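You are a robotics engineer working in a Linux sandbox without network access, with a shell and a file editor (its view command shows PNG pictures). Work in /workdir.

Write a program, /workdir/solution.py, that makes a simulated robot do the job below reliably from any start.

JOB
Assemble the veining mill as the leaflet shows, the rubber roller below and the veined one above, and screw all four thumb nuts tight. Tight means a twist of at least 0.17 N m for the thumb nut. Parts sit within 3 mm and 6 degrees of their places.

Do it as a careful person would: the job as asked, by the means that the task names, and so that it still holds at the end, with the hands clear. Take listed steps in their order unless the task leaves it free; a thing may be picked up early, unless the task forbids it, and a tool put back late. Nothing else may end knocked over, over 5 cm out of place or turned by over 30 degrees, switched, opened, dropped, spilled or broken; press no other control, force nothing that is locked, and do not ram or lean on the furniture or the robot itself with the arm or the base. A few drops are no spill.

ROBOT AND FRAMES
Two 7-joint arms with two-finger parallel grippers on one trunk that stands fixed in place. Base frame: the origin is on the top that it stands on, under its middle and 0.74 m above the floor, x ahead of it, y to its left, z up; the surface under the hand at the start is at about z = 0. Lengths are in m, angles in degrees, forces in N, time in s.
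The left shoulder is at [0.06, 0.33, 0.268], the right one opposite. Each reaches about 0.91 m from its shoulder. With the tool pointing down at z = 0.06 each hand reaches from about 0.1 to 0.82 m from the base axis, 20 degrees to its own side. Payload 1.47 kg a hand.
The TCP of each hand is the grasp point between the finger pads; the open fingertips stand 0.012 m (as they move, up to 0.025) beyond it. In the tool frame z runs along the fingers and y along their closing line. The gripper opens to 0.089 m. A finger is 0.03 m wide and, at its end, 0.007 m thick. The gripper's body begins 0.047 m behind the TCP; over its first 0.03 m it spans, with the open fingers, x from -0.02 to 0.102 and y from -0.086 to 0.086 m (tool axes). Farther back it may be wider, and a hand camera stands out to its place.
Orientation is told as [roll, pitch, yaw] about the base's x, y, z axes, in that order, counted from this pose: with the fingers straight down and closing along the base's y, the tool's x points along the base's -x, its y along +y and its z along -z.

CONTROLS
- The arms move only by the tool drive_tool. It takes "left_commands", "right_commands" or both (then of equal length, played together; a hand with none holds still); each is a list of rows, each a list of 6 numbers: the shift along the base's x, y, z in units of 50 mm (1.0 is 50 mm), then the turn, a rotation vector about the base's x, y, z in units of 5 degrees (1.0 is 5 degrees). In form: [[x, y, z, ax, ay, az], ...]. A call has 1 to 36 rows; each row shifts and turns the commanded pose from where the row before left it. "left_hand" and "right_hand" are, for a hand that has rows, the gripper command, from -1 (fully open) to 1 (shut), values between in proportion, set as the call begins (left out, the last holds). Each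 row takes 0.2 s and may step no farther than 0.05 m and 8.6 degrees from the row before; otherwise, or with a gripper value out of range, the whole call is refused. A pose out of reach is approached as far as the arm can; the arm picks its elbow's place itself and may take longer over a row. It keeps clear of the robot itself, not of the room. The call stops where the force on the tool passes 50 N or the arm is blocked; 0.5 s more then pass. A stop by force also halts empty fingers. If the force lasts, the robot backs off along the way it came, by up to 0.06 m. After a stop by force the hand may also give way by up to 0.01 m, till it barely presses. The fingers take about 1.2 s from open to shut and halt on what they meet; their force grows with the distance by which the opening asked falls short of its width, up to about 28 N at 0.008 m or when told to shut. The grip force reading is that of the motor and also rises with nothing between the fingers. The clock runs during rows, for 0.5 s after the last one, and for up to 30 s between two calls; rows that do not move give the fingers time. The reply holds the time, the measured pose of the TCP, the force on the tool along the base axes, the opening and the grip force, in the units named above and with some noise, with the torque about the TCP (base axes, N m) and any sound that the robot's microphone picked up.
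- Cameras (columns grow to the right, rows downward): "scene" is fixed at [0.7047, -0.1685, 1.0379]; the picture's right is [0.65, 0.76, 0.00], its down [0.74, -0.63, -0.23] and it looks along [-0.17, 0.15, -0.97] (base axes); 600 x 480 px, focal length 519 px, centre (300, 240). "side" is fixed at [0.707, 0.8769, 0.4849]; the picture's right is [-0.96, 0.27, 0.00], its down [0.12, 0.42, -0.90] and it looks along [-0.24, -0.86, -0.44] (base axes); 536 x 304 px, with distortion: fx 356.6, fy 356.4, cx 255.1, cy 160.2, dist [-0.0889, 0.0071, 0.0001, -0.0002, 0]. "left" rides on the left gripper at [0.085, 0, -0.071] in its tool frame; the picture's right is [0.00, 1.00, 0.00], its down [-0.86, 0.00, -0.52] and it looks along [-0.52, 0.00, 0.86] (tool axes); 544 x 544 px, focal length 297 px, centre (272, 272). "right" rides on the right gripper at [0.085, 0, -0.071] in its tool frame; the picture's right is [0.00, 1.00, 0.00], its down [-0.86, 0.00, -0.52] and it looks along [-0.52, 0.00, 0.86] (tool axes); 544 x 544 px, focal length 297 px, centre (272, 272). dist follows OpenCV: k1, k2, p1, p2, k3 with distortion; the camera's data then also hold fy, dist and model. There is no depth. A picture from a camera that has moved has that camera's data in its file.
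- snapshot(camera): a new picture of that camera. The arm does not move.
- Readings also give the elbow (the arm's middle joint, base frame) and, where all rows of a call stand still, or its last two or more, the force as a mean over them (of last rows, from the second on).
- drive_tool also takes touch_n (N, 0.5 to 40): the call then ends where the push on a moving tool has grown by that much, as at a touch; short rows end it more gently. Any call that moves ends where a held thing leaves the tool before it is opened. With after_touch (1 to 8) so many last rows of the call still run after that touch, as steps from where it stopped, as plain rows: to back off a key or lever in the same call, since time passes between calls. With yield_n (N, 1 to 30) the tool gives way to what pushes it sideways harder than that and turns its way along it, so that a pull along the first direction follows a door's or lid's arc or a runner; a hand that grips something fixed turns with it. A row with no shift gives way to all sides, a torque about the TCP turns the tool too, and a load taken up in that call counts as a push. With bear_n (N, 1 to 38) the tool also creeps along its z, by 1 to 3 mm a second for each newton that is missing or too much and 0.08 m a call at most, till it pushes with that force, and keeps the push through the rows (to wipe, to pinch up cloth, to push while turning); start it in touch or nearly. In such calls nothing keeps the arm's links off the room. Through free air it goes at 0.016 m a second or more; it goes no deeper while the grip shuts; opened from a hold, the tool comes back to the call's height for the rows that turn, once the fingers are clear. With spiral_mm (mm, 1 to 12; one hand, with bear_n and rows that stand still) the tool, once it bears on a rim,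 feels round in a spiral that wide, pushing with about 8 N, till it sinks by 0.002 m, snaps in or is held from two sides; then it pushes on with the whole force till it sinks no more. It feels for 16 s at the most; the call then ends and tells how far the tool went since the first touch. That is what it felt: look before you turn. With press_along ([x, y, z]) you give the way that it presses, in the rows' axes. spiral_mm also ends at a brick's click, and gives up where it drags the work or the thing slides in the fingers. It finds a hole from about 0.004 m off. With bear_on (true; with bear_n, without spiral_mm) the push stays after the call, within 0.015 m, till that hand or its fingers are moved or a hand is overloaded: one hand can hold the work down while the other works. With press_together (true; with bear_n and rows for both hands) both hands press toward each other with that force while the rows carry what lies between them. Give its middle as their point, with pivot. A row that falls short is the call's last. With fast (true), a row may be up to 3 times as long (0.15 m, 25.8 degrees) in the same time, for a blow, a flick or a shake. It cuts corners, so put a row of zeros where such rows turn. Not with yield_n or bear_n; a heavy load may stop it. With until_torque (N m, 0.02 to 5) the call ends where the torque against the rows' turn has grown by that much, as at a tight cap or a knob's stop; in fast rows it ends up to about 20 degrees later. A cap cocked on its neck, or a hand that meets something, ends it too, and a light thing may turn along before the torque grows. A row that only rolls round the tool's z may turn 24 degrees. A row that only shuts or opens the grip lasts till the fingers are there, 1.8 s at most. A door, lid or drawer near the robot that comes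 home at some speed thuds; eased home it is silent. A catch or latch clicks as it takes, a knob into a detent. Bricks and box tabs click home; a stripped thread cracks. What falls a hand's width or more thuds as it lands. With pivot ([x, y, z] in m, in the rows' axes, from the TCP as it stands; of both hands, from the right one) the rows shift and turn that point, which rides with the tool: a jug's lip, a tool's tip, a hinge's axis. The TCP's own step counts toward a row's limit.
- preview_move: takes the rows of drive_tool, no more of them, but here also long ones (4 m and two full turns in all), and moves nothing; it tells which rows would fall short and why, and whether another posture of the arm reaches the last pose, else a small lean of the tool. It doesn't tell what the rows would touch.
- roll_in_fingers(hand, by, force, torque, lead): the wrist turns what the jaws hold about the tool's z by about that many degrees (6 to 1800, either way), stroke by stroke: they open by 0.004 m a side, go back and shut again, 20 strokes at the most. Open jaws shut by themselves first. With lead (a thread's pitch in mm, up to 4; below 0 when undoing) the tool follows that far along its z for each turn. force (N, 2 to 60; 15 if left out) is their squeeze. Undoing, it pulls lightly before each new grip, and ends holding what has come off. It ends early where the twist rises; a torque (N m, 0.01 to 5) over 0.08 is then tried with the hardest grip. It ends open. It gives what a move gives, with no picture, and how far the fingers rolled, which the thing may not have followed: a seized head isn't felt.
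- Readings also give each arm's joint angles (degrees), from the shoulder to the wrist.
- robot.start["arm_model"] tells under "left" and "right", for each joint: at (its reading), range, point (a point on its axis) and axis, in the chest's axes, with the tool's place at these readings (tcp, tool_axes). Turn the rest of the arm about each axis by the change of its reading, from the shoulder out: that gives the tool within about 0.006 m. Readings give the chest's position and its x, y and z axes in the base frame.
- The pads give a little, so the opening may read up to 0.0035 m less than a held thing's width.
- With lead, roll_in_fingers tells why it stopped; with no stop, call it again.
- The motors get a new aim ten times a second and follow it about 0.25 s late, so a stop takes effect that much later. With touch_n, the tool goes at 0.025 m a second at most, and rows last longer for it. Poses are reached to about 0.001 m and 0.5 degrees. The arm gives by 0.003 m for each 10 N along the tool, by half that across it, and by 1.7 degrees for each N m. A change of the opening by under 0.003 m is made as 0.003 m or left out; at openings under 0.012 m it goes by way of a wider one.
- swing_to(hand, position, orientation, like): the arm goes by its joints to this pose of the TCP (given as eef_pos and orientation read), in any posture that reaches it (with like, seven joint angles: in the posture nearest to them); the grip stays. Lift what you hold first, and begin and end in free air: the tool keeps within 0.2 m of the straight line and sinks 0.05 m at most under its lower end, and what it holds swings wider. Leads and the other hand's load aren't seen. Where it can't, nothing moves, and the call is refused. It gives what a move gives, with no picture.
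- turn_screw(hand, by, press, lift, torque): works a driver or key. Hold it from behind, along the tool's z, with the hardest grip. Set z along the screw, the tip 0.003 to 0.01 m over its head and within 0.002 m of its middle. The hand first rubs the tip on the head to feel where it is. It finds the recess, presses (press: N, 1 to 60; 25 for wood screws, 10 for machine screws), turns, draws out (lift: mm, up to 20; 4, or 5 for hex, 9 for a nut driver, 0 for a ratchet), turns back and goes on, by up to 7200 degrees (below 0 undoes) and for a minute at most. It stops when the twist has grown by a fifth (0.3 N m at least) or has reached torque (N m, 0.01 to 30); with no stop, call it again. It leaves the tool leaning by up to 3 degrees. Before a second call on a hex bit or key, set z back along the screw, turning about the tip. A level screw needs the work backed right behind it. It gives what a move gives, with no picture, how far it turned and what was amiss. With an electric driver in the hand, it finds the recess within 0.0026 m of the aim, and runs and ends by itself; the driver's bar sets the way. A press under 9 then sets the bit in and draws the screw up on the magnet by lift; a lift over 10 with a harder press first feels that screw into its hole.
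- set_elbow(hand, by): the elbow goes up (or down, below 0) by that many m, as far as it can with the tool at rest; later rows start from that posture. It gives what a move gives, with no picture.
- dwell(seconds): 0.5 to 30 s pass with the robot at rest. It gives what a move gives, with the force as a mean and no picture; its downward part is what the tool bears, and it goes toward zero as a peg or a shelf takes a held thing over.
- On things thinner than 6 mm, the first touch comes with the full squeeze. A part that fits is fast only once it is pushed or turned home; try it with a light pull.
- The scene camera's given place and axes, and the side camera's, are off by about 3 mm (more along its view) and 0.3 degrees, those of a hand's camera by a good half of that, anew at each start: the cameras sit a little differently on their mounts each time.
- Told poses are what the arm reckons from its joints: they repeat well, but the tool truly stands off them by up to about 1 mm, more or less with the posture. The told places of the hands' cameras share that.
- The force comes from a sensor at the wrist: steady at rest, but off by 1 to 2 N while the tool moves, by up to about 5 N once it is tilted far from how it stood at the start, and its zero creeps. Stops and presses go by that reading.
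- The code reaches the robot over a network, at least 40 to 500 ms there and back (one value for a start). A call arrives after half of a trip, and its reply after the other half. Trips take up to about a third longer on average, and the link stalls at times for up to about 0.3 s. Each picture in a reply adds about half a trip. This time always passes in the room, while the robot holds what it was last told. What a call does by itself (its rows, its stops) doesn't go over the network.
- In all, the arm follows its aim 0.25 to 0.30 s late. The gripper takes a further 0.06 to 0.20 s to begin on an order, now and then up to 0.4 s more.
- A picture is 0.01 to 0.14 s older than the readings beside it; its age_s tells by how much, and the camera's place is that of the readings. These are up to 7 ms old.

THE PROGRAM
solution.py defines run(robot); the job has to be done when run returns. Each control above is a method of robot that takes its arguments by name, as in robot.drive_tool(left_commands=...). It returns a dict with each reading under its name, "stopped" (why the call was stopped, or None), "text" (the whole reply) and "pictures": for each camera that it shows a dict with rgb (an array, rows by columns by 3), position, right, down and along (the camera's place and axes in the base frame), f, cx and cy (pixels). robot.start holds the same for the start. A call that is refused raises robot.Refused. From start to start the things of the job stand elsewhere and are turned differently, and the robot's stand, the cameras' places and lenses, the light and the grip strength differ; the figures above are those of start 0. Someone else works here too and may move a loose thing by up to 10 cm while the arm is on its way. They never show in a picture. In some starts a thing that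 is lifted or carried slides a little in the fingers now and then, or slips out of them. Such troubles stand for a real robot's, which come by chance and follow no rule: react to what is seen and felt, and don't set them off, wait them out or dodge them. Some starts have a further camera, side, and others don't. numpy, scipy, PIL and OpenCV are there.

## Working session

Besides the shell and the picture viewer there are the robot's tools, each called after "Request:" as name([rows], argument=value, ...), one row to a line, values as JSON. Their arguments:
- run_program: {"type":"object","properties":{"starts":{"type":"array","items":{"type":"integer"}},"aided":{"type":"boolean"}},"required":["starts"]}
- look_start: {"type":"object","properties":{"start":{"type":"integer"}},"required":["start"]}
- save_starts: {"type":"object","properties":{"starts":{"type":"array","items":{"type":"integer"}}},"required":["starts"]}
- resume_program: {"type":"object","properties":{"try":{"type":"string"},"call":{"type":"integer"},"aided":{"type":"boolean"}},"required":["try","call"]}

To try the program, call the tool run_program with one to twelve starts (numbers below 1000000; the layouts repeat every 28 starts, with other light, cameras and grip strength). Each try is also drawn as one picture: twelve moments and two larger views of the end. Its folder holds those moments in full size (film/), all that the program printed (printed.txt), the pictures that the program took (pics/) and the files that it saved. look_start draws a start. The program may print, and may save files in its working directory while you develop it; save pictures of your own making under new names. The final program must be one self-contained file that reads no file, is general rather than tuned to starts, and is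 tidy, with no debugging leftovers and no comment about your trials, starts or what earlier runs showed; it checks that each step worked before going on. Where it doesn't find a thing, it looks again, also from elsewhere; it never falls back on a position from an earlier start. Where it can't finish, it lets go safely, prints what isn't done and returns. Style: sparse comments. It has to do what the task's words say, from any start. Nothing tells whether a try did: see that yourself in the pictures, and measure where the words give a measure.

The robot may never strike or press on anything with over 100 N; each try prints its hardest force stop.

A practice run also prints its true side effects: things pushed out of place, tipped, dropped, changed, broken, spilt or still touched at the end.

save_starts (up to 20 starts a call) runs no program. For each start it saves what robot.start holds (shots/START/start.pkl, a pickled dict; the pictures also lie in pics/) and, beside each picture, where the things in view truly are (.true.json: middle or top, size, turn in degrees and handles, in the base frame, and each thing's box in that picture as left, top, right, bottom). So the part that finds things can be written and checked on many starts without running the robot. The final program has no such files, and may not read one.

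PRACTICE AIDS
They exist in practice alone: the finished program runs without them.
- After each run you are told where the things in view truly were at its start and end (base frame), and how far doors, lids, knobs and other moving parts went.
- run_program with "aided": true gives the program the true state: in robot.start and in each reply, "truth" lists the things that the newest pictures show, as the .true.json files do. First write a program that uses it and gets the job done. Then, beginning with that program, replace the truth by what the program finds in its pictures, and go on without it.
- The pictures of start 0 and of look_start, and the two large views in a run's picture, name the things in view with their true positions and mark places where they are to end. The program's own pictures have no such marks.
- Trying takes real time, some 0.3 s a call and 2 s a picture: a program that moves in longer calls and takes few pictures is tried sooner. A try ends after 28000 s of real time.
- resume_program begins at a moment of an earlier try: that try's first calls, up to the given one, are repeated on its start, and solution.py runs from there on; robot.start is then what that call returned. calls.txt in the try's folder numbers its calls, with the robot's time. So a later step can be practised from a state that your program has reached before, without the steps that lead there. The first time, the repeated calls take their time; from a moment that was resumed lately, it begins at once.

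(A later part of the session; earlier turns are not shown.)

```bash
cd /workdir && cat src/h_job.py
```

```text
# ---------------------------------------------------------------- the job

class Trouble(Exception):
    """A step did not work out; the part is looked for again and the step repeated."""


def camera_over(place, yaw=180, lean=8):
    T = tool_pose(np.zeros(3), yaw, lean)
    return shift(place - (T @ CAMERA)[:3, 3]) @ T


class Job:
    def __init__(self, robot):
        self.robot, self.latest = robot, dict(robot.start)
        self.left, self.right = self.arms = [Arm(robot, name, self.latest) for name in ("left", "right")]
        self.scene, self.load, self.parked, self.slack_nuts = None, None, set(), 0

    # ------------------------------------------------ getting about

    def nearer(self, place):
        return self.arms if place[1] > -0.04 else self.arms[::-1]

    def swing(self, arm, pose):
        joints = arm.posture(pose)
        if joints is None:
            raise Trouble("a pose is out of reach")
        if arm.aim[2, 3] < TRAVEL - 0.005:
            arm.go(lift(arm.aim, TRAVEL - arm.aim[2, 3]))
        try:
            return arm.swing(pose, joints)
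        except self.robot.Refused:
            return arm.bend(pose, joints)

    def park(self, arm):
        if arm not in self.parked:
            self.swing(arm, tool_pose([0.36, arm.shoulder[1] * (1.25 if arm is self.left else 1), 0.32], 180))
            self.parked.add(arm)

    def reach(self, arm, pose, width=None):
        """Takes the empty hand to a pose by way of free air."""
        self.park(self.arms[arm is self.left])
        self.parked.discard(arm)
        stopped = self.swing(arm, lift(pose, max(0, TRAVEL - pose[2, 3])))
        if pose[2, 3] < TRAVEL or width is not None:
            stopped = stopped or arm.go(pose, width=width)
        if stopped or apart(arm.pose, pose)[0] > 0.01:
            raise Trouble(f"the arm did not get there ({stopped})")

    def carry(self, plan, pose):
        """Takes the held part over everything to a pose."""
        arm, part = plan.arm, self.load[0]
        below = max(0.03, *(-apply(T @ plan.held, part.kind.shape.hull)[:, 2].min() + T[2, 3] for T in (arm.aim, pose)))
        top = self.scene.mill[2, 3] + 0.145 + below
        high = lift(pose, max(0, top - pose[2, 3]))
        joints = arm.posture(high)
        if joints is None:
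            raise Trouble("a pose is out of reach")
        stopped = arm.go(lift(arm.aim, max(0, top - arm.aim[2, 3]))) or arm.bend(high, joints)
        stopped = stopped or pose[2, 3] < top and arm.go(pose)
        if stopped:
            log("carry", stopped, pp(arm.pose), arm.width)
            raise Trouble("the arm was stopped on its way")

    def view_from(self, arm, pose):
        self.reach(arm, pose)
        return arm.look()

    # ------------------------------------------------ looking

    def locate_mill(self):
        for arm in self.arms[::-1]:
            self.park(arm)
        mill = find_mill([View(self.left.call("snapshot", camera="scene")["pictures"]["scene"], [np.eye(4)])])
        for y in (0.0, 0.2, -0.2):
            if mill is None:
                mill = find_mill([self.view_from(self.nearer([0, y])[0], camera_over(np.array([0.55, y, 0.4])))])
        if mill is None:
            raise Trouble("the mill's frame is not to be seen")
        self.scene = Scene(mill)

    def survey(self, calibrate=False):
        """Pictures of the whole board from both hands."""
        views, mill = [], self.scene.mill
        for arm, xs in ((self.right, (-0.35, -0.22, -0.08)), (self.left, (0.38, 0.22, 0.06))):
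            places = [(x, y, 0.29) for k, x in enumerate(xs) for y in (0, -0.18)[::(-1) ** k]]
            own = [self.view_from(arm, camera_over(apply(mill, np.array(place)))) for place in places]
            if calibrate:
                own += [self.view_from(arm, tool_pose(apply(mill, 0.19 * Z), yaw)) for yaw in (90, 180, 270)]
                arm.mill, score = fit(FRAME, mill, own, (14, 10, 6, 4, 2, 2), LEVEL, mount_slack=(0.003, 0.005))
                log("calib", arm.name, pp(arm.mill), pp(arm.mount[0]), score)
                if score < FAIR:
                    raise Trouble("the frame does not look as the leaflet shows it")
                self.scene.mill = arm.mill
            views += own
        return views

    def take_stock(self, views):
        self.scene.parts = [p for p in self.scene.parts if p.seated]
        for kind in SEARCH_ORDER:
            for part in self.scene.find(kind, views, self.missing(kind)):
                part.inspected = part.score > SURE and (self.scene.level(part) or kind.spin is X)
                log("found", kind.name, part.centre.round(4), round(part.tilt), round(part.score, 2), part.inspected)
        self.views = views

    def missing(self, kind):
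        return len(kind.seats) - sum(p.kind is kind for p in self.scene.parts)

    def circle(self, place):
        """Pictures of a place from three sides."""
        views, obstacles = [], Obstacles(self.scene.solids())
        arm = self.nearer(place)[0]
        for yaw in (90, 180, 270):
            poses = [tool_pose([*place[:2], z], yaw) for z in np.arange(0.11, 0.24, 0.02)]
            pose = next((T for T in poses if obstacles.hand_gap(T, OPEN, 0.03) > 0.025 and arm.posture(T) is not None), None)
            if pose is None:
                continue
            if views and all(obstacles.hand_gap(between(arm.aim, pose, k / 6), OPEN, 0.03) > 0.02 for k in range(6)):
                arm.bend(pose, arm.posture(pose))
            else:
                self.reach(arm, pose, OPEN)
            views.append(arm.look())
        return views

    def inspect(self, kind, place):
        """Looks closely for a part at or near a place; returns it, or None."""
        views = self.circle(place)
        part = self.scene.search(kind, place, views, True)
        if part.score < SURE:
            part = next(iter(self.scene.find(kind, views, 1)), None)
            if part is None:
                return None
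            self.scene.parts.remove(part)
            if np.linalg.norm(part.centre - place) > 0.03:
                part = self.scene.search(kind, part.centre, self.circle(part.centre), True)
        log("inspect", kind.name, part.centre.round(4), round(part.tilt), round(part.score, 2))
        if part.score < FAIR or any(np.linalg.norm(p.centre - part.centre) < 0.012 for p in self.scene.parts):
            return None
        self.scene.level(part)
        part.inspected = True
        self.scene.parts.append(part)
        return part

    def loose(self, kind):
        """Yields the loose parts of a kind with their poses known well, searching harder as it goes."""
        given = []
        for again in (False, True):
            if again and self.missing(kind):
                self.take_stock(self.survey())
            for part in sorted((p for p in self.scene.parts if p.kind is kind and not p.seated), key=lambda p: not p.inspected):
                if not part.inspected:
                    self.scene.parts.remove(part)
                    part = self.inspect(kind, part.centre)
                if part and part not in given:
                    given.append(part)
                    yield part
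        for place in self.scene.candidates(kind, self.views)[:5]:
            part = self.missing(kind) and self.inspect(kind, place)
            if part:
                yield part

    # ------------------------------------------------ handling

    def holds(self, plan):
        return -0.004 < plan.arm.width - plan.width < 0.0025

    def pick(self, part, plan):
        """Takes the part up, unless a closer look calls for another grip; returns its pose in the tool's axes."""
        arm, up = plan.arm, way_out(plan.tool)
        self.reach(arm, shift(up * HOVER) @ plan.tool, plan.opening)
        view = arm.look()
        seen = self.scene.settle(part.kind, part.pose, [view], (8, 5, 3, 2), LEVEL)
        change = shift(seen.centre - part.centre) if part.kind.spin is Z and part.tilt < 5 else seen.pose @ inv(part.pose)
        log("hover", (seen.centre - part.centre).round(4), round(apart(change, np.eye(4))[1], 1), round(seen.score, 2), view=view, items=[seen])
        if seen.score < min(FAIR, 0.6 * part.score):
            raise Trouble("the part is not where it was")
        part.pose, tool = change @ part.pose, change @ plan.tool
        if Planner(self.scene, self.arms, part).others.hand_gap(tool, plan.opening) < 0.0004:
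            return None
        stopped = arm.go(shift(up * 0.025) @ tool, tool, pace=(0.005, 0.003), touch_n=7)
        if stopped and apart(arm.pose, tool)[0] > 0.002:
            log("touch", pp(inv(tool) @ arm.pose), arm.read("ft_force"))
            arm.go(shift(up * HOVER) @ tool)
            raise Trouble("the fingers met something")
        arm.grip(0)
        log("gripped", arm.width, arm.read("grasp_force"), pp(inv(tool) @ arm.pose), arm.read("ft_force"))
        if not self.holds(plan):
            arm.grip(plan.opening)
            arm.go(shift(up * HOVER) @ tool)
            raise Trouble("the fingers missed the part")
        self.load = part, plan, tool
        return shift((inv(arm.pose) @ tool)[:3, 3] * (1, 0, 1)) @ plan.held

    def check_hold(self, part, plan, held):
        """Looks at the part in the hand; returns its pose in the tool's axes, and the view."""
        if not self.holds(plan):
            raise Trouble("the part slipped out")
        view = plan.arm.look()
        axes, part.pose = view.tool[:3, :3], view.tool @ held
        tries = [self.scene.settle(part.kind, part.pose, [view], (8, 5, 3, 2), IN_HAND, axes)]
        if tries[0].score < GOOD:
            tries += [self.scene.settle(part.kind, lift(view.tool @ about(held[:3, 3], turn(Y, a)) @ held, -drop), [view], (8, 5, 3, 2), IN_HAND, axes)
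                      for a in (0, -12, 12) for drop in (0, 0.004, 0.008)]
        seen = max(tries, key=lambda p: p.score)
        moved, sight = (seen.centre - part.centre) @ axes, (seen.centre - view.eye) @ axes
        turned = seen.pose @ inv(part.pose)
        if part.kind.spin is not None:
            turned = align(part.pose[:3, :3] @ part.kind.spin, seen.pose[:3, :3] @ part.kind.spin)
        turned = twist(np.r_[0, 0, 0, untwist(turned)[3:]])
        log("in hand", pp(inv(view.tool) @ turned @ view.tool)[3:], (moved * 1e3).round(2), round(seen.score, 2), view=view, items=[seen])
        if seen.score > FAIR:
            # Small differences along the line of sight, or in a small part's tilt, are within what one picture can tell.
            if abs(moved[2]) < 0.0018:
                moved -= sight * moved[2] / sight[2]
            if apart(turned, np.eye(4))[1] < np.degrees(0.0009 / part.kind.shape.reach) and part.kind.spin is Z:
                turned = np.eye(4)
            part.pose = shift(axes @ moved) @ about(part.centre, turned) @ part.pose
        return inv(view.tool) @ part.pose, view

    def frame_in(self, arm, view):
        """The frame's pose as this view shows it."""
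        screens = [s for p in self.scene.parts for s in p.solids()]
        mill, score = fit(FRAME, arm.mill, [view], (5, 3, 2), ((0.002, 0.002, 0.0003), (0.0005, 0.0005, 0.005)), screens)
        log("frame", pp(inv(arm.mill) @ mill), round(score, 2))
        return mill if score > FAIR else arm.mill

    def let_go(self, arm):
        self.load = None
        arm.grip(arm.width + 2 * SLACK + 0.001)
        arm.go(lift(arm.aim, 0.05))

    def stand(self, part, plan, held, goal):
        """Sets the held part down with the tool near this pose."""
        arm = plan.arm
        self.carry(plan, lift(goal, 0.03))
        held, _ = self.check_hold(part, plan, held)
        tool = goal @ plan.held @ inv(held)
        if apart(tool, goal)[1] > 10:
            tool = goal
        stopped = arm.go(lift(tool, 0.006), lift(tool, -0.003), pace=(0.005, 0.0015), touch_n=4)
        log("stand", bool(stopped), pp(inv(tool) @ arm.pose), arm.read("ft_force"))
        part.pose, part.inspected = arm.pose @ held, False
        self.let_go(arm)

    def put_back(self):
        """Frees the hand after a trouble: what it still holds goes back to where it came from."""
        if self.load:
            part, plan, tool = self.load
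            try:
                if self.holds(plan):
                    self.stand(part, plan, plan.held, tool)
            except Trouble as trouble:
                log("trouble in put back", trouble)
            if self.load:
                part.pose = self.scene.rest(part.kind, np.eye(4), plan.arm.pose[:3, 3])
                self.let_go(plan.arm)

    def feed(self, plan, tool, entry, stop):
        """Lowers the held part along its guides till it is at this height over its seat, feeling for the way in."""
        arm = plan.arm

        def height():
            return arm.pose[2, 3] - tool[2, 3]

        for aside in FEELING:
            line = shift(aside) @ tool
            arm.go(lift(line, min(height() + 0.003, entry + 0.004)), pace=0.005)
            for _ in range(6):
                before, end = height(), stop if stop > 0.002 and plan.goal[2, 3] > tool[2, 3] + 0.002 else stop - 0.002
                legs = [(h, step) for h, step in ((entry - 0.006, 0.0015), (stop + 0.004, 0.004), (end, 0.0015)) if end <= h < before]
                stopped = arm.go(*(lift(line, h) for h, _ in legs), pace=[step for _, step in legs], touch_n=7)
                log("down", bool(stopped), "height", round(height() * 1e3, 1), "stop", round(stop * 1e3, 1), ((arm.pose - line)[:2, 3] * 1e3).round(1), arm.read("ft_force"))
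                if not self.holds(plan):
                    raise Trouble("the part slipped out")
                if height() < stop + 0.0025:
                    return
                if before - height() < 0.001:
                    break
                line = shift(*np.clip((arm.pose - line)[:2, 3], -0.001, 0.001), 0) @ line
                arm.go(lift(line, height() + 0.0005))
        raise Trouble("the part does not go in")

    def insert(self, part, plan, held, seat):
        arm, kind = plan.arm, part.kind
        target = plan.goal @ plan.held
        fall = target[2, 3] - (self.scene.mill @ seat)[2, 3]
        place = inv(self.scene.mill) @ lift(target, -fall)
        self.carry(plan, lift(plan.goal, kind.entry + 0.012 - fall))
        held, view = self.check_hold(part, plan, held)
        tool = self.frame_in(arm, view) @ place @ inv(held)
        if apart(tool, lift(plan.goal, -fall))[1] > 12:
            raise Trouble("the part has turned in the fingers")
        self.feed(plan, tool, kind.entry, THREAD if kind is NUT else fall)
        part.pose = self.scene.mill @ place
        tight = kind is not NUT or self.screw(arm, tool @ held)
        self.let_go(arm)
        self.check_seat(arm, part, place)
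        self.slack_nuts += not tight

    def check_seat(self, arm, part, place):
        """Looks whether the part sits in its place; one that shows up elsewhere counts as loose again."""
        kind, view = part.kind, arm.look()
        home = Part(kind, self.frame_in(arm, view) @ place)

        def at(height, views):
            return self.scene.settle(kind, lift(home.pose, height), views, (8, 5, 3, 2), ((0.0007, 0.0007, 0.005), 0.02))

        def in_place(seen):
            return np.linalg.norm(seen.centre - home.centre) < 0.003

        seen = at(0, [view])
        log("seated", pp(inv(home.pose) @ seen.pose), round(seen.score, 2), view=view, items=[seen])
        if seen.score < FAIR or not in_place(seen):
            views = self.circle(home.centre)
            tries = [at(height, views) for height in np.arange(0, kind.entry + 0.01, 0.005)]
            seen = max(tries, key=lambda p: p.score + 0.1 * in_place(p))
            log("seated again", pp(inv(home.pose) @ seen.pose), [round(float(p.score), 2) for p in tries], view=views[0], items=[seen])
            if seen.score < FAIR:
                strays = self.scene.find(kind, views, 1)
                self.scene.parts = [p for p in self.scene.parts if p not in strays]
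                seen = max(strays + [seen], key=lambda p: p.score)
            if seen.score > SURE and not in_place(seen):
                part.pose = seen.pose
                raise Trouble("the part is not in its place")
        part.seated = True

    def screw(self, arm, nut):
        """Runs the nut on its stud down to this pose and tightens it; says whether it took the torque."""
        def centre(height):
            arm.go(tool_pose(apply(nut, (NUT_GRIP + height) * Z), heading(-arm.aim[:3, 0])))

        self.load, turns = None, 0
        if angle(arm.aim[:3, 2], -Z) > 2 or np.linalg.norm((arm.aim - nut)[:2, 3]) > 0.002:
            arm.grip(arm.width + 2 * SLACK + 0.004)
            centre(THREAD)
        while not arm.roll(1080, lead=PITCH / MM, torque=0.12):
            turns += max(self.latest["fingers rolled"], 180) / 360
            log("roll", self.latest["fingers rolled"], ((arm.pose - nut)[:3, 3] * 1e3).round(1))
            if turns * PITCH > 2 * THREAD:
                return False
            centre(max(0, THREAD - turns * PITCH))
        log("rolled", self.latest["stopped"], self.latest["fingers rolled"], ((arm.pose - nut)[:3, 3] * 1e3).round(1))
        for _ in range(4):
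            centre(0)
            log("tighten", arm.roll(70, torque=TIGHTEN), self.latest["fingers rolled"], self.latest["strokes"])
            taken = arm.roll(70, torque=PROOF)
            log("proof", taken, self.latest["fingers rolled"], self.latest["strokes"])
            if taken and "twist" in taken:
                return True
        return False

    # ------------------------------------------------ the steps

    def choose(self, kind, seat):
        """A part and a plan that seats it, or else one that brings that nearer; says which it is."""
        def planner(part):
            return Planner(self.scene, self.nearer(part.centre), part)

        blocked = []
        for part in self.loose(kind):
            direct = planner(part).into(seat)
            plan = direct or planner(part).aside(UPRIGHT)
            log("plan", kind.name, bool(direct), plan and (plan.arm.name, round(float(plan.cost), 1), round(float(plan.opening), 3), pp(plan.tool), pp(inv(plan.held)), pp(plan.goal)))
            if plan:
                return part, plan, plan is direct
            blocked.append(part)
        for part in blocked:
            near = [p for p in self.scene.parts if p is not part and not p.seated
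                    and np.linalg.norm(p.centre - part.centre) < p.kind.shape.reach + kind.shape.reach + 0.025]
            for other, rests in [(part, ON_A_SIDE)] * int(part.tilt > 100) + [(p, UPRIGHT) for p in near] + [(part, ON_A_SIDE)]:
                plan = planner(other).aside(rests)
                log("detour", other.kind.name, len(rests), plan and (plan.arm.name, round(float(plan.cost), 1), pp(plan.tool), pp(plan.goal)))
                if plan:
                    return other, plan, False
            part.inspected = False
        raise Trouble(f"there is no room to take the {kind.name}" if blocked else f"no {kind.name} is to be seen")

    def install(self, kind, seat):
        reason = "it could not be gripped"
        for _ in range(10):
            part = None
            try:
                part, plan, direct = self.choose(kind, seat)
                held = self.pick(part, plan)
                if held is not None and direct:
                    return self.insert(part, plan, held, seat)
                if held is not None:
                    self.stand(part, plan, held, plan.goal)
            except (Trouble, self.robot.Refused) as trouble:
                log("trouble", trouble)
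                reason = trouble
                self.put_back()
                if part:
                    part.inspected = False
        raise Trouble(f"a {kind.name} could not be fitted: {reason}")

    def assemble(self):
        self.locate_mill()
        self.take_stock(self.survey(calibrate=True))
        for kind in LEAFLET_ORDER:
            for seat in kind.seats:
                self.install(kind, seat)

    def withdraw(self):
        self.put_back()
        for arm in sorted(self.arms, key=lambda a: a.aim[2, 3]):
            self.park(arm)

    def undone(self):
        seated = [p.kind for p in self.scene.parts if p.seated] if self.scene else []
        open_steps = [f"{len(k.seats) - seated.count(k)} x {k.name} not fitted" for k in LEAFLET_ORDER if seated.count(k) < len(k.seats)]
        return open_steps + [f"{self.slack_nuts} x thumb nut not proved tight"] * bool(self.slack_nuts)


SEARCH_ORDER = [VEINED, RUBBER, FEED, MIDDLE, PAD, TOP, NUT, BOTTOM, BAR]
SURE = 0.38
THREAD, PITCH, NUT_GRIP = 0.006, 0.001, 0.030
TIGHTEN, PROOF = 0.3, 0.21
IN_HAND = ((0.003, 0.001, 0.003), (0.01, 0.1, 0.01))
FEELING = [np.zeros(3)] + [r * turn(Z, a)[:3, 0] for r in (0.0012, 0.0024) for a in (0, 180, 90, 270, 45, 225, 135, 315)]


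def run(robot):
    job = Job(robot)
    for stage in (job.assemble, job.withdraw):
        try:
            stage()
        except Exception as error:
            print("Stopped:", error)
    print("Not done: " + "; ".join(job.undone()) if job.undone() else "The mill is assembled and its four thumb nuts are tight.")
```

```bash
cd /workdir && cat devtail.py quick.py lg.sh rec.py dev.py data.py tp.py
```

```text
import pickle, traceback, time
np.set_printoptions(precision=4,suppress=True,linewidth=200)
def pp(T): return np.r_[T[:3,3]*1e3,Rotation.from_matrix(T[:3,:3]).as_euler('xyz',degrees=True)].round(1).tolist()
LOG=dict(n=0,calls=0,job=None,f=None,pics=[])
def log(*a,view=None,items=()):
    if LOG['f'] is None: LOG['f']=open('log.txt','w')
    tag=''
    if view is not None:
        LOG['n']+=1; tag=f"<o{LOG['n']:03d}>"; im=cv2.resize(view.rgb[:,:,::-1].copy(),None,fx=2,fy=2,interpolation=cv2.INTER_CUBIC)
        for p in items:
            P=apply(p.pose,p.kind.shape.outline(apply(inv(p.pose),view.eye))[0]); P=P[view.sees(P,LOG['job'].scene.screens(p.pose,p.kind))] if len(P) else P
            for q in view.project(P)*2+0.5: cv2.circle(im,(int(q[0]*8),int(q[1]*8)),6,(255,0,255),-1,cv2.LINE_AA,3)
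        c=np.clip(view.project(items[0].centre)*2,220,868).astype(int)
        cv2.imwrite(f"o{LOG['n']:03d}.jpg",im[c[1]-220:c[1]+220,c[0]-220:c[0]+220])
    print(f"{LOG['calls']:4d} {LOG['job'].latest.get('clock',0):6.1f}",*a,tag,file=LOG['f'],flush=True)
_call,_look=Arm.call,Arm.look
def call(self,control,**k):
    LOG['calls']+=1; r=_call(self,control,**k)
    if 'sound' in r['text'] or 'thud' in r['text'] or 'crack' in r['text']: log('SOUND',[l for l in r['text'].split('\n') if 'sound' in l or 'thud' in l or 'crack' in l])
    if r['stopped'] and 'as much as was asked' not in r['stopped'] and 'twist' not in r['stopped']: log('STOP',r['stopped'])
    return r
def look(self):
    v=_look(self); p=dict(self.latest['pictures'][self.name]); p['rgb']=cv2.imencode('.png',p['rgb'])[1]
    with open('views.pkl','ab') as f: pickle.dump(dict(call=LOG['calls'],hand=self.name,pic=p,tool=v.tool,width=self.width,mount=self.mount[0],truth=self.latest.get('truth')),f)
    return v
Arm.call,Arm.look=call,look
def state(job):
    return dict(mill=job.scene.mill,wood=job.scene.wood,parts=[(p.kind.name,p.pose,p.score,p.seated,p.inspected) for p in job.scene.parts],arms={a.name:(a.mount[0],a.mill,a.in_hand,a.aim,a in job.parked) for a in job.arms},calls=LOG['calls'])
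_install=Job.install
def install(self,kind,seat):
    with open('states.pkl','ab') as f: pickle.dump(state(self),f)
    log('=====',kind.name,(seat[:3,3]*1e3).round()); return _install(self,kind,seat)
Job.install=install
def restore(robot,folder,call):
    states=[]
    with open(f'/workdir/runs/{folder}/states.pkl','rb') as f:
        while True:
            try: states.append(pickle.load(f))
            except EOFError: break
    st=[s for s in states if s['calls']<=call][-1]
    robot.start['pictures']={n:robot.snapshot(camera=n)['pictures'][n] for n in('left','right')}
    job=LOG['job']=Job(robot); LOG['calls']=call+2
    job.scene=Scene(st['mill']); job.scene.wood=st['wood']; kinds={k.name:k for k in LEAFLET_ORDER}
    for n,pose,score,seated,inspected in st['parts']:
        p=Part(kinds[n],pose,score); p.seated,p.inspected=seated,inspected; job.scene.parts.append(p)
    for a in job.arms:
        a.mount[0],a.mill,a.in_hand,_,parked=st['arms'][a.name]
        if parked: job.parked.add(a)
    job.views=[]
    return job
def carry_on(job):
    for kind in LEAFLET_ORDER:
        for seat in kind.seats[sum(p.seated and p.kind is kind for p in job.scene.parts):]: job.install(kind,seat)
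    for a in job.arms: job.park(a)
def main(robot):
    job=LOG['job']=Job(robot)
    try: job.assemble()
    finally: job.withdraw(); print('undone',job.undone()); log('END',job.undone(),time.process_time())
def run(robot):
    try: main(robot)
    except SystemExit: pass
    except Exception: log(traceback.format_exc()); print(traceback.format_exc()[-300:])
def _screw(self,arm,nut):
    self.load=None; arm.roll(100,lead=1.0,torque=0.12); return True
Job.screw=_screw
_cs=Job.check_seat
def _check(self,arm,part,place):
    if part.kind is NUT: place=lift(place,0.0057); part.pose=self.scene.mill@place
    return _cs(self,arm,part,place)
Job.check_seat=_check
# usage: lg.sh run [from] [to]
awk -v a=${2:-0} -v b=${3:-99999} '$1+0>=a && $1+0<=b' runs/$1/log.txt | grep -v -E " frame \[| found |^Trace|^  File|^    |^$" | sed -E 's/; the commanded pose is now the measured one//; s/\(the readings are from after the stop\)//; s/, /,/g; s/\.0([],])/\1/g; s/ +/ /g' | cut -c1-${W:-190}
exec(open('/workdir/dev.py').read())
def pp(T): return np.r_[T[:3,3]*1e3,Rotation.from_matrix(T[:3,:3]).as_euler('xyz',degrees=True)].round(1).tolist()
def many(path):
    out=[]
    with open(path,'rb') as f:
        while True:
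            try: out.append(pickle.load(f))
            except EOFError: return out
def states(run): return many(f'/workdir/runs/{run}/states.pkl')
def views(run,calls=None,mounts=None):
    out=[]
    for r in many(f'/workdir/runs/{run}/views.pkl'):
        if calls is not None and not calls(r['call']): continue
        p=dict(r['pic']); p['rgb']=cv2.imdecode(p['rgb'],1)
        v=View(p,mounts[r['hand']] if mounts else [r['mount']]); v.tool=r['tool']; v.screens=hand_screens(v.tool,r['width']); v.call=r['call']; v.hand=r['hand']; v.width=r['width']; out.append(v)
    return out
KINDS={k.name:k for k in LEAFLET_ORDER}
def scene_of(st):
    sc=Scene(st['mill']); sc.wood=st['wood']
    for n,pose,score,seated,inspected in st['parts']:
        p=Part(KINDS[n],pose,score); p.seated,p.inspected=seated,inspected; sc.parts.append(p)
    return sc
def arms_of(s):
    class R: pass
    r=R(); r.start=pickle.load(open(f'/workdir/shots/{s}/start.pkl','rb')); l=dict(r.start)
    return [Arm(r,n,l) for n in('left','right')]
import glob,json,pickle,time,sys,os
for f in sorted(glob.glob('/workdir/src/*.py')): exec(compile(open(f).read(),f,'exec'))
np.set_printoptions(precision=4,suppress=True,linewidth=170)
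def loadpic(path):
    c=json.load(open(path.replace('.png','.json')))
    c['rgb']=cv2.imread(path)[:,:,::-1].copy(); return c
def overlay(v,items,size=400,pad=1.25,screens=(),dots=True):
    uv=np.vstack([v.project(apply(T,s.hull)) for s,T in items]); c=(uv.min(0)+uv.max(0))/2; h=max((uv.max(0)-uv.min(0)).max()/2*pad,15)
    k=size/(2*h); M=np.array([[k,0,size/2-k*c[0]],[0,k,size/2-k*c[1]]])
    im=cv2.warpAffine(v.rgb[:,:,::-1].copy(),M,(size,size),flags=cv2.INTER_CUBIC)
    for s,T in items:
        P,_,_,con=s.outline(apply(inv(T),v.eye)); P=apply(T,P); ok=v.sees(P,screens)
        if dots:
          for q,cn in zip(v.project(P[ok])*k+M[:,2],con[ok]): cv2.circle(im,(int(q[0]*8),int(q[1]*8)),8,(255,0,255) if cn else (0,255,0),-1,cv2.LINE_AA,3)
    return im
def sheet(ims,cols,name='v/a.png'):
    ims=list(ims)
    while len(ims)%cols: ims.append(ims[0]*0)
    cv2.imwrite('/workdir/'+name,np.vstack([np.hstack(ims[i:i+cols]) for i in range(0,len(ims),cols)]))
def fit_dims(make,dims,pose,views,free=None,it=4,slack=(0.02,0.5),mount=None,screens=()):
    dims=dict(dims); free=free or list(dims)
    for k in range(it):
        sh=make(**dims); reach=[4,3,2,2,2,2][k]
        pose,sc=fit(sh,pose,views,(reach,2),slack,screens,mount)
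        others=[make(**{**dims,n:dims[n]+1e-5}) for n in free]
        for o in others: o.grid=sh.grid
        Js=[];E=[]
        for v in views:
            e=Edges(v,sh,pose,reach,screens)
            if not e.count: continue
            cols=[]
            for o in others:
                P=apply(pose,o.outline(apply(inv(pose),v.eye))[0])
                j=((e.points[:,None]-P[None])**2).sum(2).argmin(1); d=P[j]-e.points; d[np.linalg.norm(d,axis=1)>1e-6]=0
                cols.append((d*e.by_pose[:,:3]).sum(1)/1e-5)
            Js.append(np.hstack([e.by_pose,e.by_mount*(mount is not None),np.array(cols).T])); E.append(e)
        J=np.vstack(Js); sl=np.r_[slack[0]*np.ones(3),slack[1]*np.ones(3),np.repeat(mount or (1e-6,1e-6),3),np.ones(len(free))*2]; st=np.zeros(len(sl))
        for sigma in (reach*.6,reach*.5,reach*.4,reach*.3):
            aim,w,_=(np.concatenate(a) for a in zip(*(e.match(s@st,sigma) for e,s in zip(E,Js))))
            st=np.linalg.solve(J.T@(J*w[:,None])+np.diag(sl**-2.),J.T@(w*aim))
        pose=about(apply(pose,sh.mid),twist(st[:6]))@pose
        if mount: views[0].mount[0]=views[0].mount[0]@twist(st[6:12])
        for n,d in zip(free,st[12:]): dims[n]+=d
    print({k:round(float(v),2) for k,v in dims.items()},round(sc,3),pose[:3,3],Rotation.from_matrix(pose[:3,:3]).as_euler('xyz',degrees=True).round(2))
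    return make(**dims),pose
def joint(make,dims,groups,free=None,reaches=(4,3,2,2),slack=(0.02,0.5),mount=(0.003,0.005),viewslack=None,quiet=False):
    """groups: list of [pose, views]; each group has its own pose, mounts are shared by identity; dims shared"""
    dims=dict(dims); free=list(dims) if free is None else free
    mounts=[]
    for g in groups:
        for v in g[1]:
            if not any(v.mount is m for m in mounts): mounts.append(v.mount)
    nd,ng,nm=len(free),len(groups),len(mounts); n=nd+6*ng+6*nm
    sl=np.r_[np.ones(nd)*2,np.tile(np.r_[slack[0]*np.ones(3),slack[1]*np.ones(3)],ng),np.tile(np.repeat(mount or (1e-7,1e-7),3),nm)]
    for reach in reaches:
        sh=make(**dims); others=[make(**{**dims,k:dims[k]+1e-5}) for k in free]
        sh.hides(np.zeros((1,3)),np.ones(3))
        for o in others: o.grid=sh.grid
        E=[]
        for gi,(pose,views) in enumerate(groups):
            for v in views:
                e=Edges(v,sh,pose,reach)
                if not e.count: continue
                cols=[]; eye=apply(inv(pose),v.eye); loc=apply(inv(pose),e.points)
                from scipy.spatial import cKDTree
                for o in others:
                    P=o.points if not any(b.axis is not None for b in o.solids) else o.outline(eye)[0]
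                    d=P[cKDTree(P).query(loc)[1]]-loc; d[np.linalg.norm(d,axis=1)>1e-6]=0
                    cols.append(((d@pose[:3,:3].T)*e.by_pose[:,:3]).sum(1)/1e-5)
                mi=[v.mount is m for m in mounts].index(True)
                idx=np.r_[np.arange(nd),nd+6*gi+np.arange(6),nd+6*ng+6*mi+np.arange(6)]
                E.append((e,np.hstack([np.array(cols).T.reshape(e.count,-1),e.by_pose,e.by_mount]),idx))
        gone=np.zeros(n)
        if mount: gone[nd+6*ng:]=np.concatenate([untwist(m[0]) for m in mounts])
        st=np.zeros(n)
        for sigma in np.maximum(reach*np.array([.6,.5,.4,.33,.3]),0.6):
            H=np.diag(sl**-2.); b=-gone/sl**2
            for e,J,idx in E:
                aim,w,_=e.match(J@st[idx],sigma); w=w/(2*sigma)**2
                H[np.ix_(idx,idx)]+=J.T@(J*w[:,None]); b[idx]+=J.T@(w*aim)
            st=np.linalg.solve(H,b)
        sc=np.mean(np.concatenate([e.match(J@st[idx],0.9)[2] for e,J,idx in E]))
        for k,d in zip(free,st): dims[k]+=d
        for gi,g in enumerate(groups): g[0]=about(apply(g[0],sh.mid),twist(st[nd+6*gi:][:6]))@g[0]
        if mount:
            for mi,m in enumerate(mounts): m[0]=m[0]@twist(st[nd+6*ng+6*mi:][:6])
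    print({k:round(float(v),2) for k,v in dims.items()},round(sc,3))
    return make(**dims),dims
def pp(T): return np.r_[T[:3,3]*1e3,Rotation.from_matrix(T[:3,:3]).as_euler('xyz',degrees=True)].round(2)
from dev import *
RUNS={29:'runs/011_start29',**{s:f'runs/012_start{s}' for s in (28,30,31,32,35,40,49,55)}}
screens_for=hand_screens
def load(s):
    D=pickle.load(open(glob.glob('/workdir/'+RUNS[s]+'/**/rec.pkl',recursive=True)[0],'rb')); M={'left':[np.eye(4)],'right':[np.eye(4)]}; V=[]
    for r in D['rec']:
        p=dict(r['pic']); p['rgb']=cv2.imdecode(p['rgb'],1)
        v=View(p,M[r['hand']],screens_for(r['tool'],r['width'])); v.tool,v.width,v.tag,v.hand,v.truth=r['tool'],r['width'],r['tag'],r['hand'],r['truth']; V.append(v)
    return V,M,D['truth']
def loadc(s):
    V,M,T=load(s); ms=pickle.load(open('/workdir/mounts.pkl','rb'))
    for h in M: M[h][0]=ms[s,h]
    return V,M,T
MILL0=shift(0.425,0.020,0.009)@turn(Z,90)
from tf import *
class Fake:
    def __init__(s): s.start=pickle.load(open('/workdir/shots/9/start.pkl','rb'))
rb=Fake(); latest=dict(rb.start); L,R=Arm(rb,'left',latest),Arm(rb,'right',latest)
def scene(s):
    f=f'/workdir/sc{s}.pkl'; sc=Scene(MILL0)
    if not os.path.exists(f):
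        V,M,Tr=loadc(s); V=[v for v in V if v.tag[0]!='close']
        for k in ORDER: sc.find(k,V,len(k.seats))
        pickle.dump([(p.kind.name,p.pose,p.score) for p in sc.parts],open(f,'wb'))
    K={k.name:k for k in ORDER}; sc.parts=[Part(K[n],T,x) for n,T,x in pickle.load(open(f,'rb'))]
    for p in sc.parts: sc.level(p)
    return sc
def show(pl,part,seat):
    if pl is None: return 'NONE'
    G=inv(pl.held); tip=apply(G,np.array([0,0,tip_reach(pl.width)]))*1e3
    return f'{pl.arm.name[0]} c{pl.cost:.1f} tilt {angle(pl.tool[:3,2],-Z):.0f}->{angle(pl.goal[:3,2],-Z):.0f} open {pl.opening*1e3:.0f} tip {tip.round(1)} fall {((pl.goal@pl.held)[2,3]-0.009-seat[2,3])*1e3:.0f} J7 {pl.arm.posture(pl.tool)[6]:.0f}->{pl.arm.posture(pl.goal)[6]:.0f}'
if __name__=='__main__':
  for s in map(int,sys.argv[1:]):
    sc=scene(s)
    for k in LEAFLET_ORDER:
        for seat,p in zip(k.seats,[p for p in sc.parts if p.kind is k]):
            t=time.time(); P=Planner(sc,[L,R] if p.centre[1]>-0.03 else [R,L],p); pl=P.into(seat); a=''
            if pl is None: pl=P.aside([np.eye(4)]); a='ASIDE'
            if len(sys.argv)==2 or p.tilt>8 or pl is None or a or time.time()-t>4: print(s,f'{k.name:14s} t{p.tilt:.0f} {time.time()-t:.1f}s',a,show(pl,p,seat),flush=True)
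            p.pose=sc.mill@seat
```

View /workdir/start0/pics/000_scene.png

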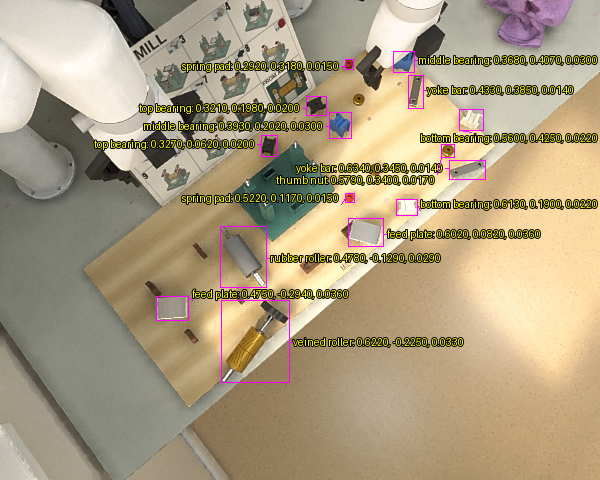

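```bash
cd /workdir && for r in 019_start1 019_start3; do echo "#### $r"; W=170 sh lg.sh $r | tail -75; done
```

```text
#### 019_start1
 148 278.3 in hand [0.3,-0.5,-0.5] [-1.49 -0.42 2.79] 0.24 <o010>
 149 281.5 stand True [-0.5,-0.2,0.1,0.2,-0,0.1] [0.4 0.1 0.8] 
 159 296.2 inspect feed plate [0.3644 0.1777 0.0355] 2 0.39 
 159 296.2 plan feed plate True ('left',1.3,0.074,[360.3,174.8,68.8,180,5,-145.1],[0,5,59.8,180,5,90],[376.8,19.4,82.3,-180,5,-180]) 
 163 307.9 hover [-0.0007 -0.0004 -0. ] 0.2 0.47 <o011>
 165 313.1 gripped 0.0581 27.3 [0.2,0,0.1,0.1,0.1,-0] [0.3 0.9 0.3] 
 169 317.7 in hand [0,-0.7,-0.2] [-1.27 -0.14 0.54] 0.53 <o012>
 171 322.4 down True height 0.5 stop 0.0 [-0.3 -0.2] [0.4 0.7 0.2] 
 174 324.9 seated [-0,1,0,0.6,-0.1,0.8] 0.67 <o013>
 174 324.9 ===== bottom bearing [-58. 0. 14.] 
 174 324.9 plan bottom bearing True ('left',8.7,0.04,[619.6,334.3,50,-180,-0,90.5],[0,0,41,180,0,90],[425.8,-38.5,97.9,180,-0,0]) 
 178 335.1 hover [-0.0004 0.0001 -0. ] 0.3 0.55 <o014>
 180 340.2 gripped 0.0241 27.8 [-0.5,-0.3,-0.2,-0.2,-0.2,0.2] [0.5 0.7 0.1] 
 181 341.6 STOP stopped in row 4 (left hand): the held thing left the tool 
 181 341.6 carry stopped in row 4 (left hand): the held thing left the tool [617.9,334.7,191.2,-179.9,-0.1,90.7] 0.0 
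 181 341.6 trouble the arm was stopped on its way 
 190 356.9 inspect bottom bearing [0.4061 0.2793 0.0226] 0 0.61 
 190 356.9 plan bottom bearing True ('left',8.7,0.04,[406.1,279.3,50,-180,-0,15.3],[-0,-0,41,-180,0,-90],[425.8,-38.5,97.9,180,-0,0]) 
 194 368.3 hover [-0. 0. 0.] 0.1 0.58 <o015>
 196 373.0 gripped 0.0241 27.4 [-0.2,-0,0.4,0.1,-0,0.1] [0.6 0.9 0.5] 
 200 377.6 in hand [0.1,0.8,0] [-0.36 -0.1 -0.01] 0.62 <o016>
 202 384.4 down False height 33.7 stop 34.5 [-0.1 0.8] [0.5 1. 0.3] 
 205 386.5 seated [-0.3,-0.5,1.8,-0.2,0.3,-0.3] 0.21 <o017>
 213 398.8 seated again [-0.3,-0.9,0.3,0.1,0.8,-0.2] [0.61,0.61,0.59,0.59,0.18,0.02,0.07,0.06,0.07,-0.15,-0.24,-0.24,-0.27,-0.31,-0.3,-0.28,-0.28,-0.32,-0.35,-0.3,-0.27,-
 213 398.8 ===== bottom bearing [58. 0. 14.] 
 221 414.1 inspect bottom bearing [0.6075 0.3335 0.0214] 1 0.54 
 221 414.1 plan bottom bearing True ('left',8.7,0.04,[607.5,333.5,50,180,-0,88.2],[-0,-0,41,-180,0,-90],[425.8,77.5,97.9,180,-0,0]) 
 225 424.8 hover [ 0.0004 -0.0004 -0. ] 0.1 0.61 <o019>
 227 430.1 gripped 0.0241 27.7 [0.2,0.2,0.4,0,-0.2,0.2] [0.5 0.7 0.4] 
 231 435.5 in hand [0.2,1.1,-0.1] [ 0.34 -0.21 0.75] 0.54 <o020>
 233 442.2 down False height 33.6 stop 34.5 [0.2 0.4] [2. 3.5 1.5] 
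 236 444.3 seated [0.2,-0.4,1.6,-0,0.6,-0.3] 0.67 <o021>
 236 444.3 ===== rubber roller [ 0. 0. 40.] 
 236 444.3 plan rubber roller True ('right',7.1,0.056,[534.4,-245.7,53.5,180,0.3,90.1],[0,-0,20.1,180,0,-0],[425.8,19.5,96.5,180,0,90]) 
 241 453.6 hover [ 0. 0.0004 -0. ] 0.1 0.43 <o022>
 243 459.1 gripped 0.0401 27.4 [-0.1,0.6,0.2,0.1,-0.2,0.2] [ 0.5 0.9 -0.1] 
 247 464.0 in hand [0,0.5,0] [ 0.83 -0.28 0.58] 0.53 <o023>
 249 470.0 down False height 27.5 stop 27.9 [-0. -0.1] [-0.1 0.5 -2.3] 
 252 472.1 seated [0,-0.6,1.1,0,-0.4,-0.1] 0.53 <o024>
 252 472.1 ===== middle bearing [-58. 0. 40.] 
 252 472.1 plan middle bearing True ('left',0.2,0.04,[522.8,379.7,63,180,-0,-25.1],[-0,-0,54,-180,0,-90],[425.8,-38.5,102.5,180,-0,0]) 
 257 480.5 hover [ 0.0003 -0.0005 -0. ] 0.1 0.62 <o025>
 259 485.7 gripped 0.0241 27.5 [0.2,-0.1,-0.2,-0.1,0.1,-0.2] [0.6 0.5 0.3] 
 263 491.0 in hand [0.1,0.9,-0.2] [-1.09 -0.24 0.93] 0.61 <o026>
 265 494.7 down True height 67.8 stop 0.0 [1. 0.4] [-0.3 1.3 0. ] 
 267 497.2 down True height 68.4 stop 0.0 [ 0.4 -0.4] [-0.3 0.7 0.5] 
 269 499.8 down True height 69.2 stop 0.0 [ 0.6 -0.4] [-0.3 0.9 0.2] 
 271 502.3 down True height 69.8 stop 0.0 [ 0.7 -0.6] [-0.2 1.1 0.4] 
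 273 509.2 down True height 1.1 stop 0.0 [1.1 0.8] [0.8 1.8 0.2] 
 276 511.6 seated [-0.7,-0.3,0.3,0.1,0.5,0.1] 0.27 <o027>
 276 511.6 ===== middle bearing [58. 0. 40.] 
 278 517.1 STOP stopped (left hand): the arm was blocked (upper arm on something outside) 
 278 517.1 trouble the arm did not get there (stopped (left hand): the arm was blocked (upper arm on something outside)) 
 317 594.8 STOP stopped (left hand): the arm was blocked (upper arm on something outside) 
 317 594.8 trouble the arm did not get there (stopped (left hand): the arm was blocked (upper arm on something outside)) 
 356 672.6 STOP stopped (left hand): the arm was blocked (upper arm on something outside) 
 356 672.6 trouble the arm did not get there (stopped (left hand): the arm was blocked (upper arm on something outside)) 
 395 747.8 STOP stopped (left hand): the arm was blocked (upper arm on something outside) 
 395 747.8 trouble the arm did not get there (stopped (left hand): the arm was blocked (upper arm on something outside)) 
 434 820.9 STOP stopped (left hand): the arm was blocked (upper arm on something outside) 
 434 820.9 trouble the arm did not get there (stopped (left hand): the arm was blocked (upper arm on something outside)) 
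 473 894.0 STOP stopped (left hand): the arm was blocked (upper arm on something outside) 
 473 894.0 trouble the arm did not get there (stopped (left hand): the arm was blocked (upper arm on something outside)) 
 512 971.1 STOP stopped (left hand): the arm was blocked (upper arm on something outside) 
 512 971.1 trouble the arm did not get there (stopped (left hand): the arm was blocked (upper arm on something outside)) 
 551 1043.6 STOP stopped (left hand): the arm was blocked (upper arm on something outside) 
 551 1043.6 trouble the arm did not get there (stopped (left hand): the arm was blocked (upper arm on something outside)) 
 590 1119.7 STOP stopped (left hand): the arm was blocked (upper arm on something outside) 
 590 1119.7 trouble the arm did not get there (stopped (left hand): the arm was blocked (upper arm on something outside)) 
 629 1191.6 STOP stopped (left hand): the arm was blocked (upper arm on something outside) 
 629 1191.6 trouble the arm did not get there (stopped (left hand): the arm was blocked (upper arm on something outside)) 
 630 1193.8 END ['1 x middle bearing not fitted','1 x veined roller not fitted','2 x top bearing not fitted','2 x spring pad not fitted','2 x yoke bar not fitted','4 x th
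 630 1193.8 Traceback (most recent call last):
<run_path>.Trouble: a middle bearing could not be fitted: the arm did not get there (stopped (left hand): the arm was blocked (upper arm on something outside))
 
#### 019_start3
 296 489.1 ===== spring pad [58. 0. 98.] 
 304 502.3 inspect spring pad [0.4452 0.4435 0.0078] 89 0.72 
 304 502.3 plan spring pad False None 
 304 502.3 detour spring pad 4 ('left',1.4,[443.7,451.1,28.4,180,-0.9,101],[403.8,386.7,38.1,180,0,101]) 
 308 507.6 hover [ 0.0009 -0. -0. ] 0.7 0.75 <o035>
 310 512.7 gripped 0.0167 22.1 [0.3,0.4,0.1,0.1,-0.2,-0.1] [-0.2 -0.2 -0.2] 
 314 516.7 in hand [-0,1.8,-0] [-1.05 -0.41 1.92] 0.79 <o036>
 315 519.8 stand False [-0.1,0.1,2.6,-0.2,-0.2,0.1] [-0.3 0.1 -0.1] 
 325 536.3 inspect spring pad [0.4052 0.3808 0.0171] 89 0.7 
 325 536.3 plan spring pad False None 
 325 536.3 detour spring pad 4 ('left',0.5,[405.3,380.5,36.1,180,-0.9,101.1],[405.3,378.8,36.6,-180,0,101.1]) 
 329 541.8 hover [ 0.0006 0.0001 -0. ] 0.7 0.71 <o037>
 331 547.0 gripped 0.0167 22.0 [0.1,0.1,-0.7,0.2,-0.1,-0.1] [-0.3 -0.1 -0.2] 
 335 550.6 in hand [-0,2.1,-0] [-1.27 -0.36 1.8 ] 0.76 <o038>
 336 554.2 stand True [-0.1,0,2.8,-0,0.2,0.1] [0.2 0.1 0.4] 
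 346 570.6 inspect spring pad [0.4054 0.3803 0.0176] 89 0.75 
 346 570.6 plan spring pad False None 
 346 570.6 detour spring pad 4 ('left',0,[405.5,380.1,36.6,180,-0.8,101.4],[405.3,378.8,36.6,-180,0,101.4]) 
 350 575.8 hover [-0.0001 0.0008 -0. ] 0.4 0.67 <o039>
 352 581.0 gripped 0.0165 22.5 [0.1,0.1,0.4,0.1,-0.1,0.2] [-0.2 0. 0.2] 
 356 584.6 in hand [-0,2.3,-0] [-2.16 -0.37 2.93] 0.75 <o040>
 357 587.8 stand False [0.3,-0.2,2.9,-0.1,-0.2,0.2] [-0.1 0.2 0.1] 
 367 604.7 inspect spring pad [0.405 0.3805 0.0174] 89 0.71 
 367 604.7 plan spring pad False None 
 367 604.7 detour spring pad 4 ('left',0.1,[405.1,380.3,36.3,180,-0.8,101.2],[405.3,378.8,36.6,180,0,101.2]) 
 371 609.9 hover [ 0. -0.0002 -0. ] 0.1 0.7 <o041>
 373 615.0 gripped 0.0173 22.0 [0,-0.1,0.1,-0.2,0.1,0] [-0.1 0.2 -0.1] 
 377 618.6 in hand [-0,2,-0] [-1.58 -0.36 2.12] 0.75 <o042>
 378 621.8 stand False [-0.3,0.2,2.6,0.1,-0.2,-0.1] [ 0. 0.1 -0.3] 
 388 638.5 inspect spring pad [0.4049 0.3801 0.0172] 89 0.75 
 388 638.5 plan spring pad False None 
 388 638.5 detour spring pad 4 ('left',0.2,[404.9,379.8,36.2,180,0.7,-78.1],[405.3,378.8,36.6,180,0,-78.1]) 
 392 646.4 hover [-0.0004 -0.0001 -0. ] 0.9 0.73 <o043>
 394 651.6 gripped 0.0173 21.6 [-0.1,0.5,-0.3,-0.1,-0,0.2] [-0.3 0.2 0. ] 
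 398 655.2 in hand [-0,3.7,-0] [-2.74 -0.36 1.99] 0.82 <o044>
 399 658.4 stand False [0.1,0.1,2.3,0,0,-0.1] [-0.2 0.2 -0.2] 
 409 672.4 inspect spring pad [0.4042 0.3762 0.0172] 89 0.73 
 409 672.4 plan spring pad False None 
 409 672.4 detour spring pad 4 ('left',0.3,[404.3,376,36.1,180,0.6,-77.9],[405.3,378.8,36.6,180,0,-77.9]) 
 413 680.3 hover [-0.0001 -0.0001 -0. ] 1.2 0.72 <o045>
 415 685.5 gripped 0.0167 22.0 [-0.3,-0.3,-0.2,-0,0.1,-0] [-0.3 0.1 -0.2] 
 419 689.1 in hand [-0,3.8,-0] [-2.89 -0.35 1.87] 0.84 <o046>
 420 692.2 stand False [0.1,-0.2,2.5,0.1,0,0.2] [ 0. 0.3 -0.2] 
 430 705.1 inspect spring pad [0.4046 0.376 0.0169] 89 0.72 
 430 705.1 plan spring pad False None 
 430 705.1 detour spring pad 4 ('left',0.8,[404.7,375.7,35.9,180,-0.7,102.2],[405.3,378.8,36.6,-180,0,102.2]) 
 434 710.5 hover [ 0.0007 -0.0004 -0. ] 0.9 0.72 <o047>
 436 715.7 gripped 0.0165 21.7 [0.1,-0.1,0.3,0.2,-0.1,0] [-0.1 0.3 -0.1] 
 440 719.3 in hand [0,2.3,0] [-0.84 -0.37 1.94] 0.81 <o048>
 441 722.4 stand False [0.1,0.1,3,-0,-0.1,-0] [0. 0.4 0.1] 
 451 739.5 inspect spring pad [0.405 0.3805 0.0171] 90 0.71 
 451 739.5 plan spring pad False None 
 451 739.5 detour spring pad 4 ('left',0.3,[405,380.4,36.1,180,0.4,-78.2],[405.3,378.8,36.6,180,0,-78.2]) 
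 455 747.7 hover [ 0. 0.0001 -0. ] 0.3 0.74 <o049>
 457 752.6 gripped 0.0167 21.8 [0.6,-0.3,-0,-0,0,-0.2] [-0.2 0.2 -0.1] 
 461 756.3 in hand [-0,3.9,-0] [-2.36 -0.33 2.12] 0.86 <o050>
 462 759.4 stand False [0.4,0.1,2.1,0,0.3,0] [-0.3 0.2 0.4] 
 472 772.4 inspect spring pad [0.4046 0.3763 0.0172] 89 0.76 
 472 772.4 plan spring pad False None 
 472 772.4 detour spring pad 4 ('left',0.3,[404.7,376,36.2,180,0.8,-78.6],[405.3,378.8,36.6,180,0,-78.6]) 
 476 780.2 hover [-0. 0.0001 -0. ] 0.7 0.75 <o051>
 478 785.4 gripped 0.0167 21.6 [0.2,-0.4,0.4,-0,-0.2,-0.1] [-0.1 0.1 -0.3] 
 482 789.0 in hand [-0,4.4,-0] [-2.39 -0.34 2.19] 0.86 <o052>
 483 792.5 stand True [0.1,-0.3,2.2,-0.1,0.1,-0.1] [-0.1 0. 0.1] 
 493 805.7 inspect spring pad [0.4053 0.3765 0.017 ] 89 0.74 
 493 805.7 plan spring pad False None 
 493 805.7 detour spring pad 4 ('left',0.6,[405.4,376.2,36,-180,-0.8,101.8],[405.3,378.8,36.6,180,0,101.8]) 
 497 811.1 hover [ 0. -0.0004 -0. ] 0.2 0.72 <o053>
 499 816.0 gripped 0.0167 22.1 [-0,-0.2,-0.3,0,0.1,-0.1] [-0.2 -0.1 -0.2] 
 503 819.6 in hand [0,1.9,0] [-1.35 -0.35 1.96] 0.77 <o054>
 504 822.8 stand False [0.2,-0.1,2.6,-0.2,-0.2,-0.2] [-0.2 0.1 -0.2] 
 508 829.3 END ['1 x spring pad not fitted','2 x yoke bar not fitted','4 x thumb nut not fitted'] 79.620874635 
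 508 829.3 Traceback (most recent call last):
<run_path>.Trouble: a spring pad could not be fitted: it could not be gripped
 
```

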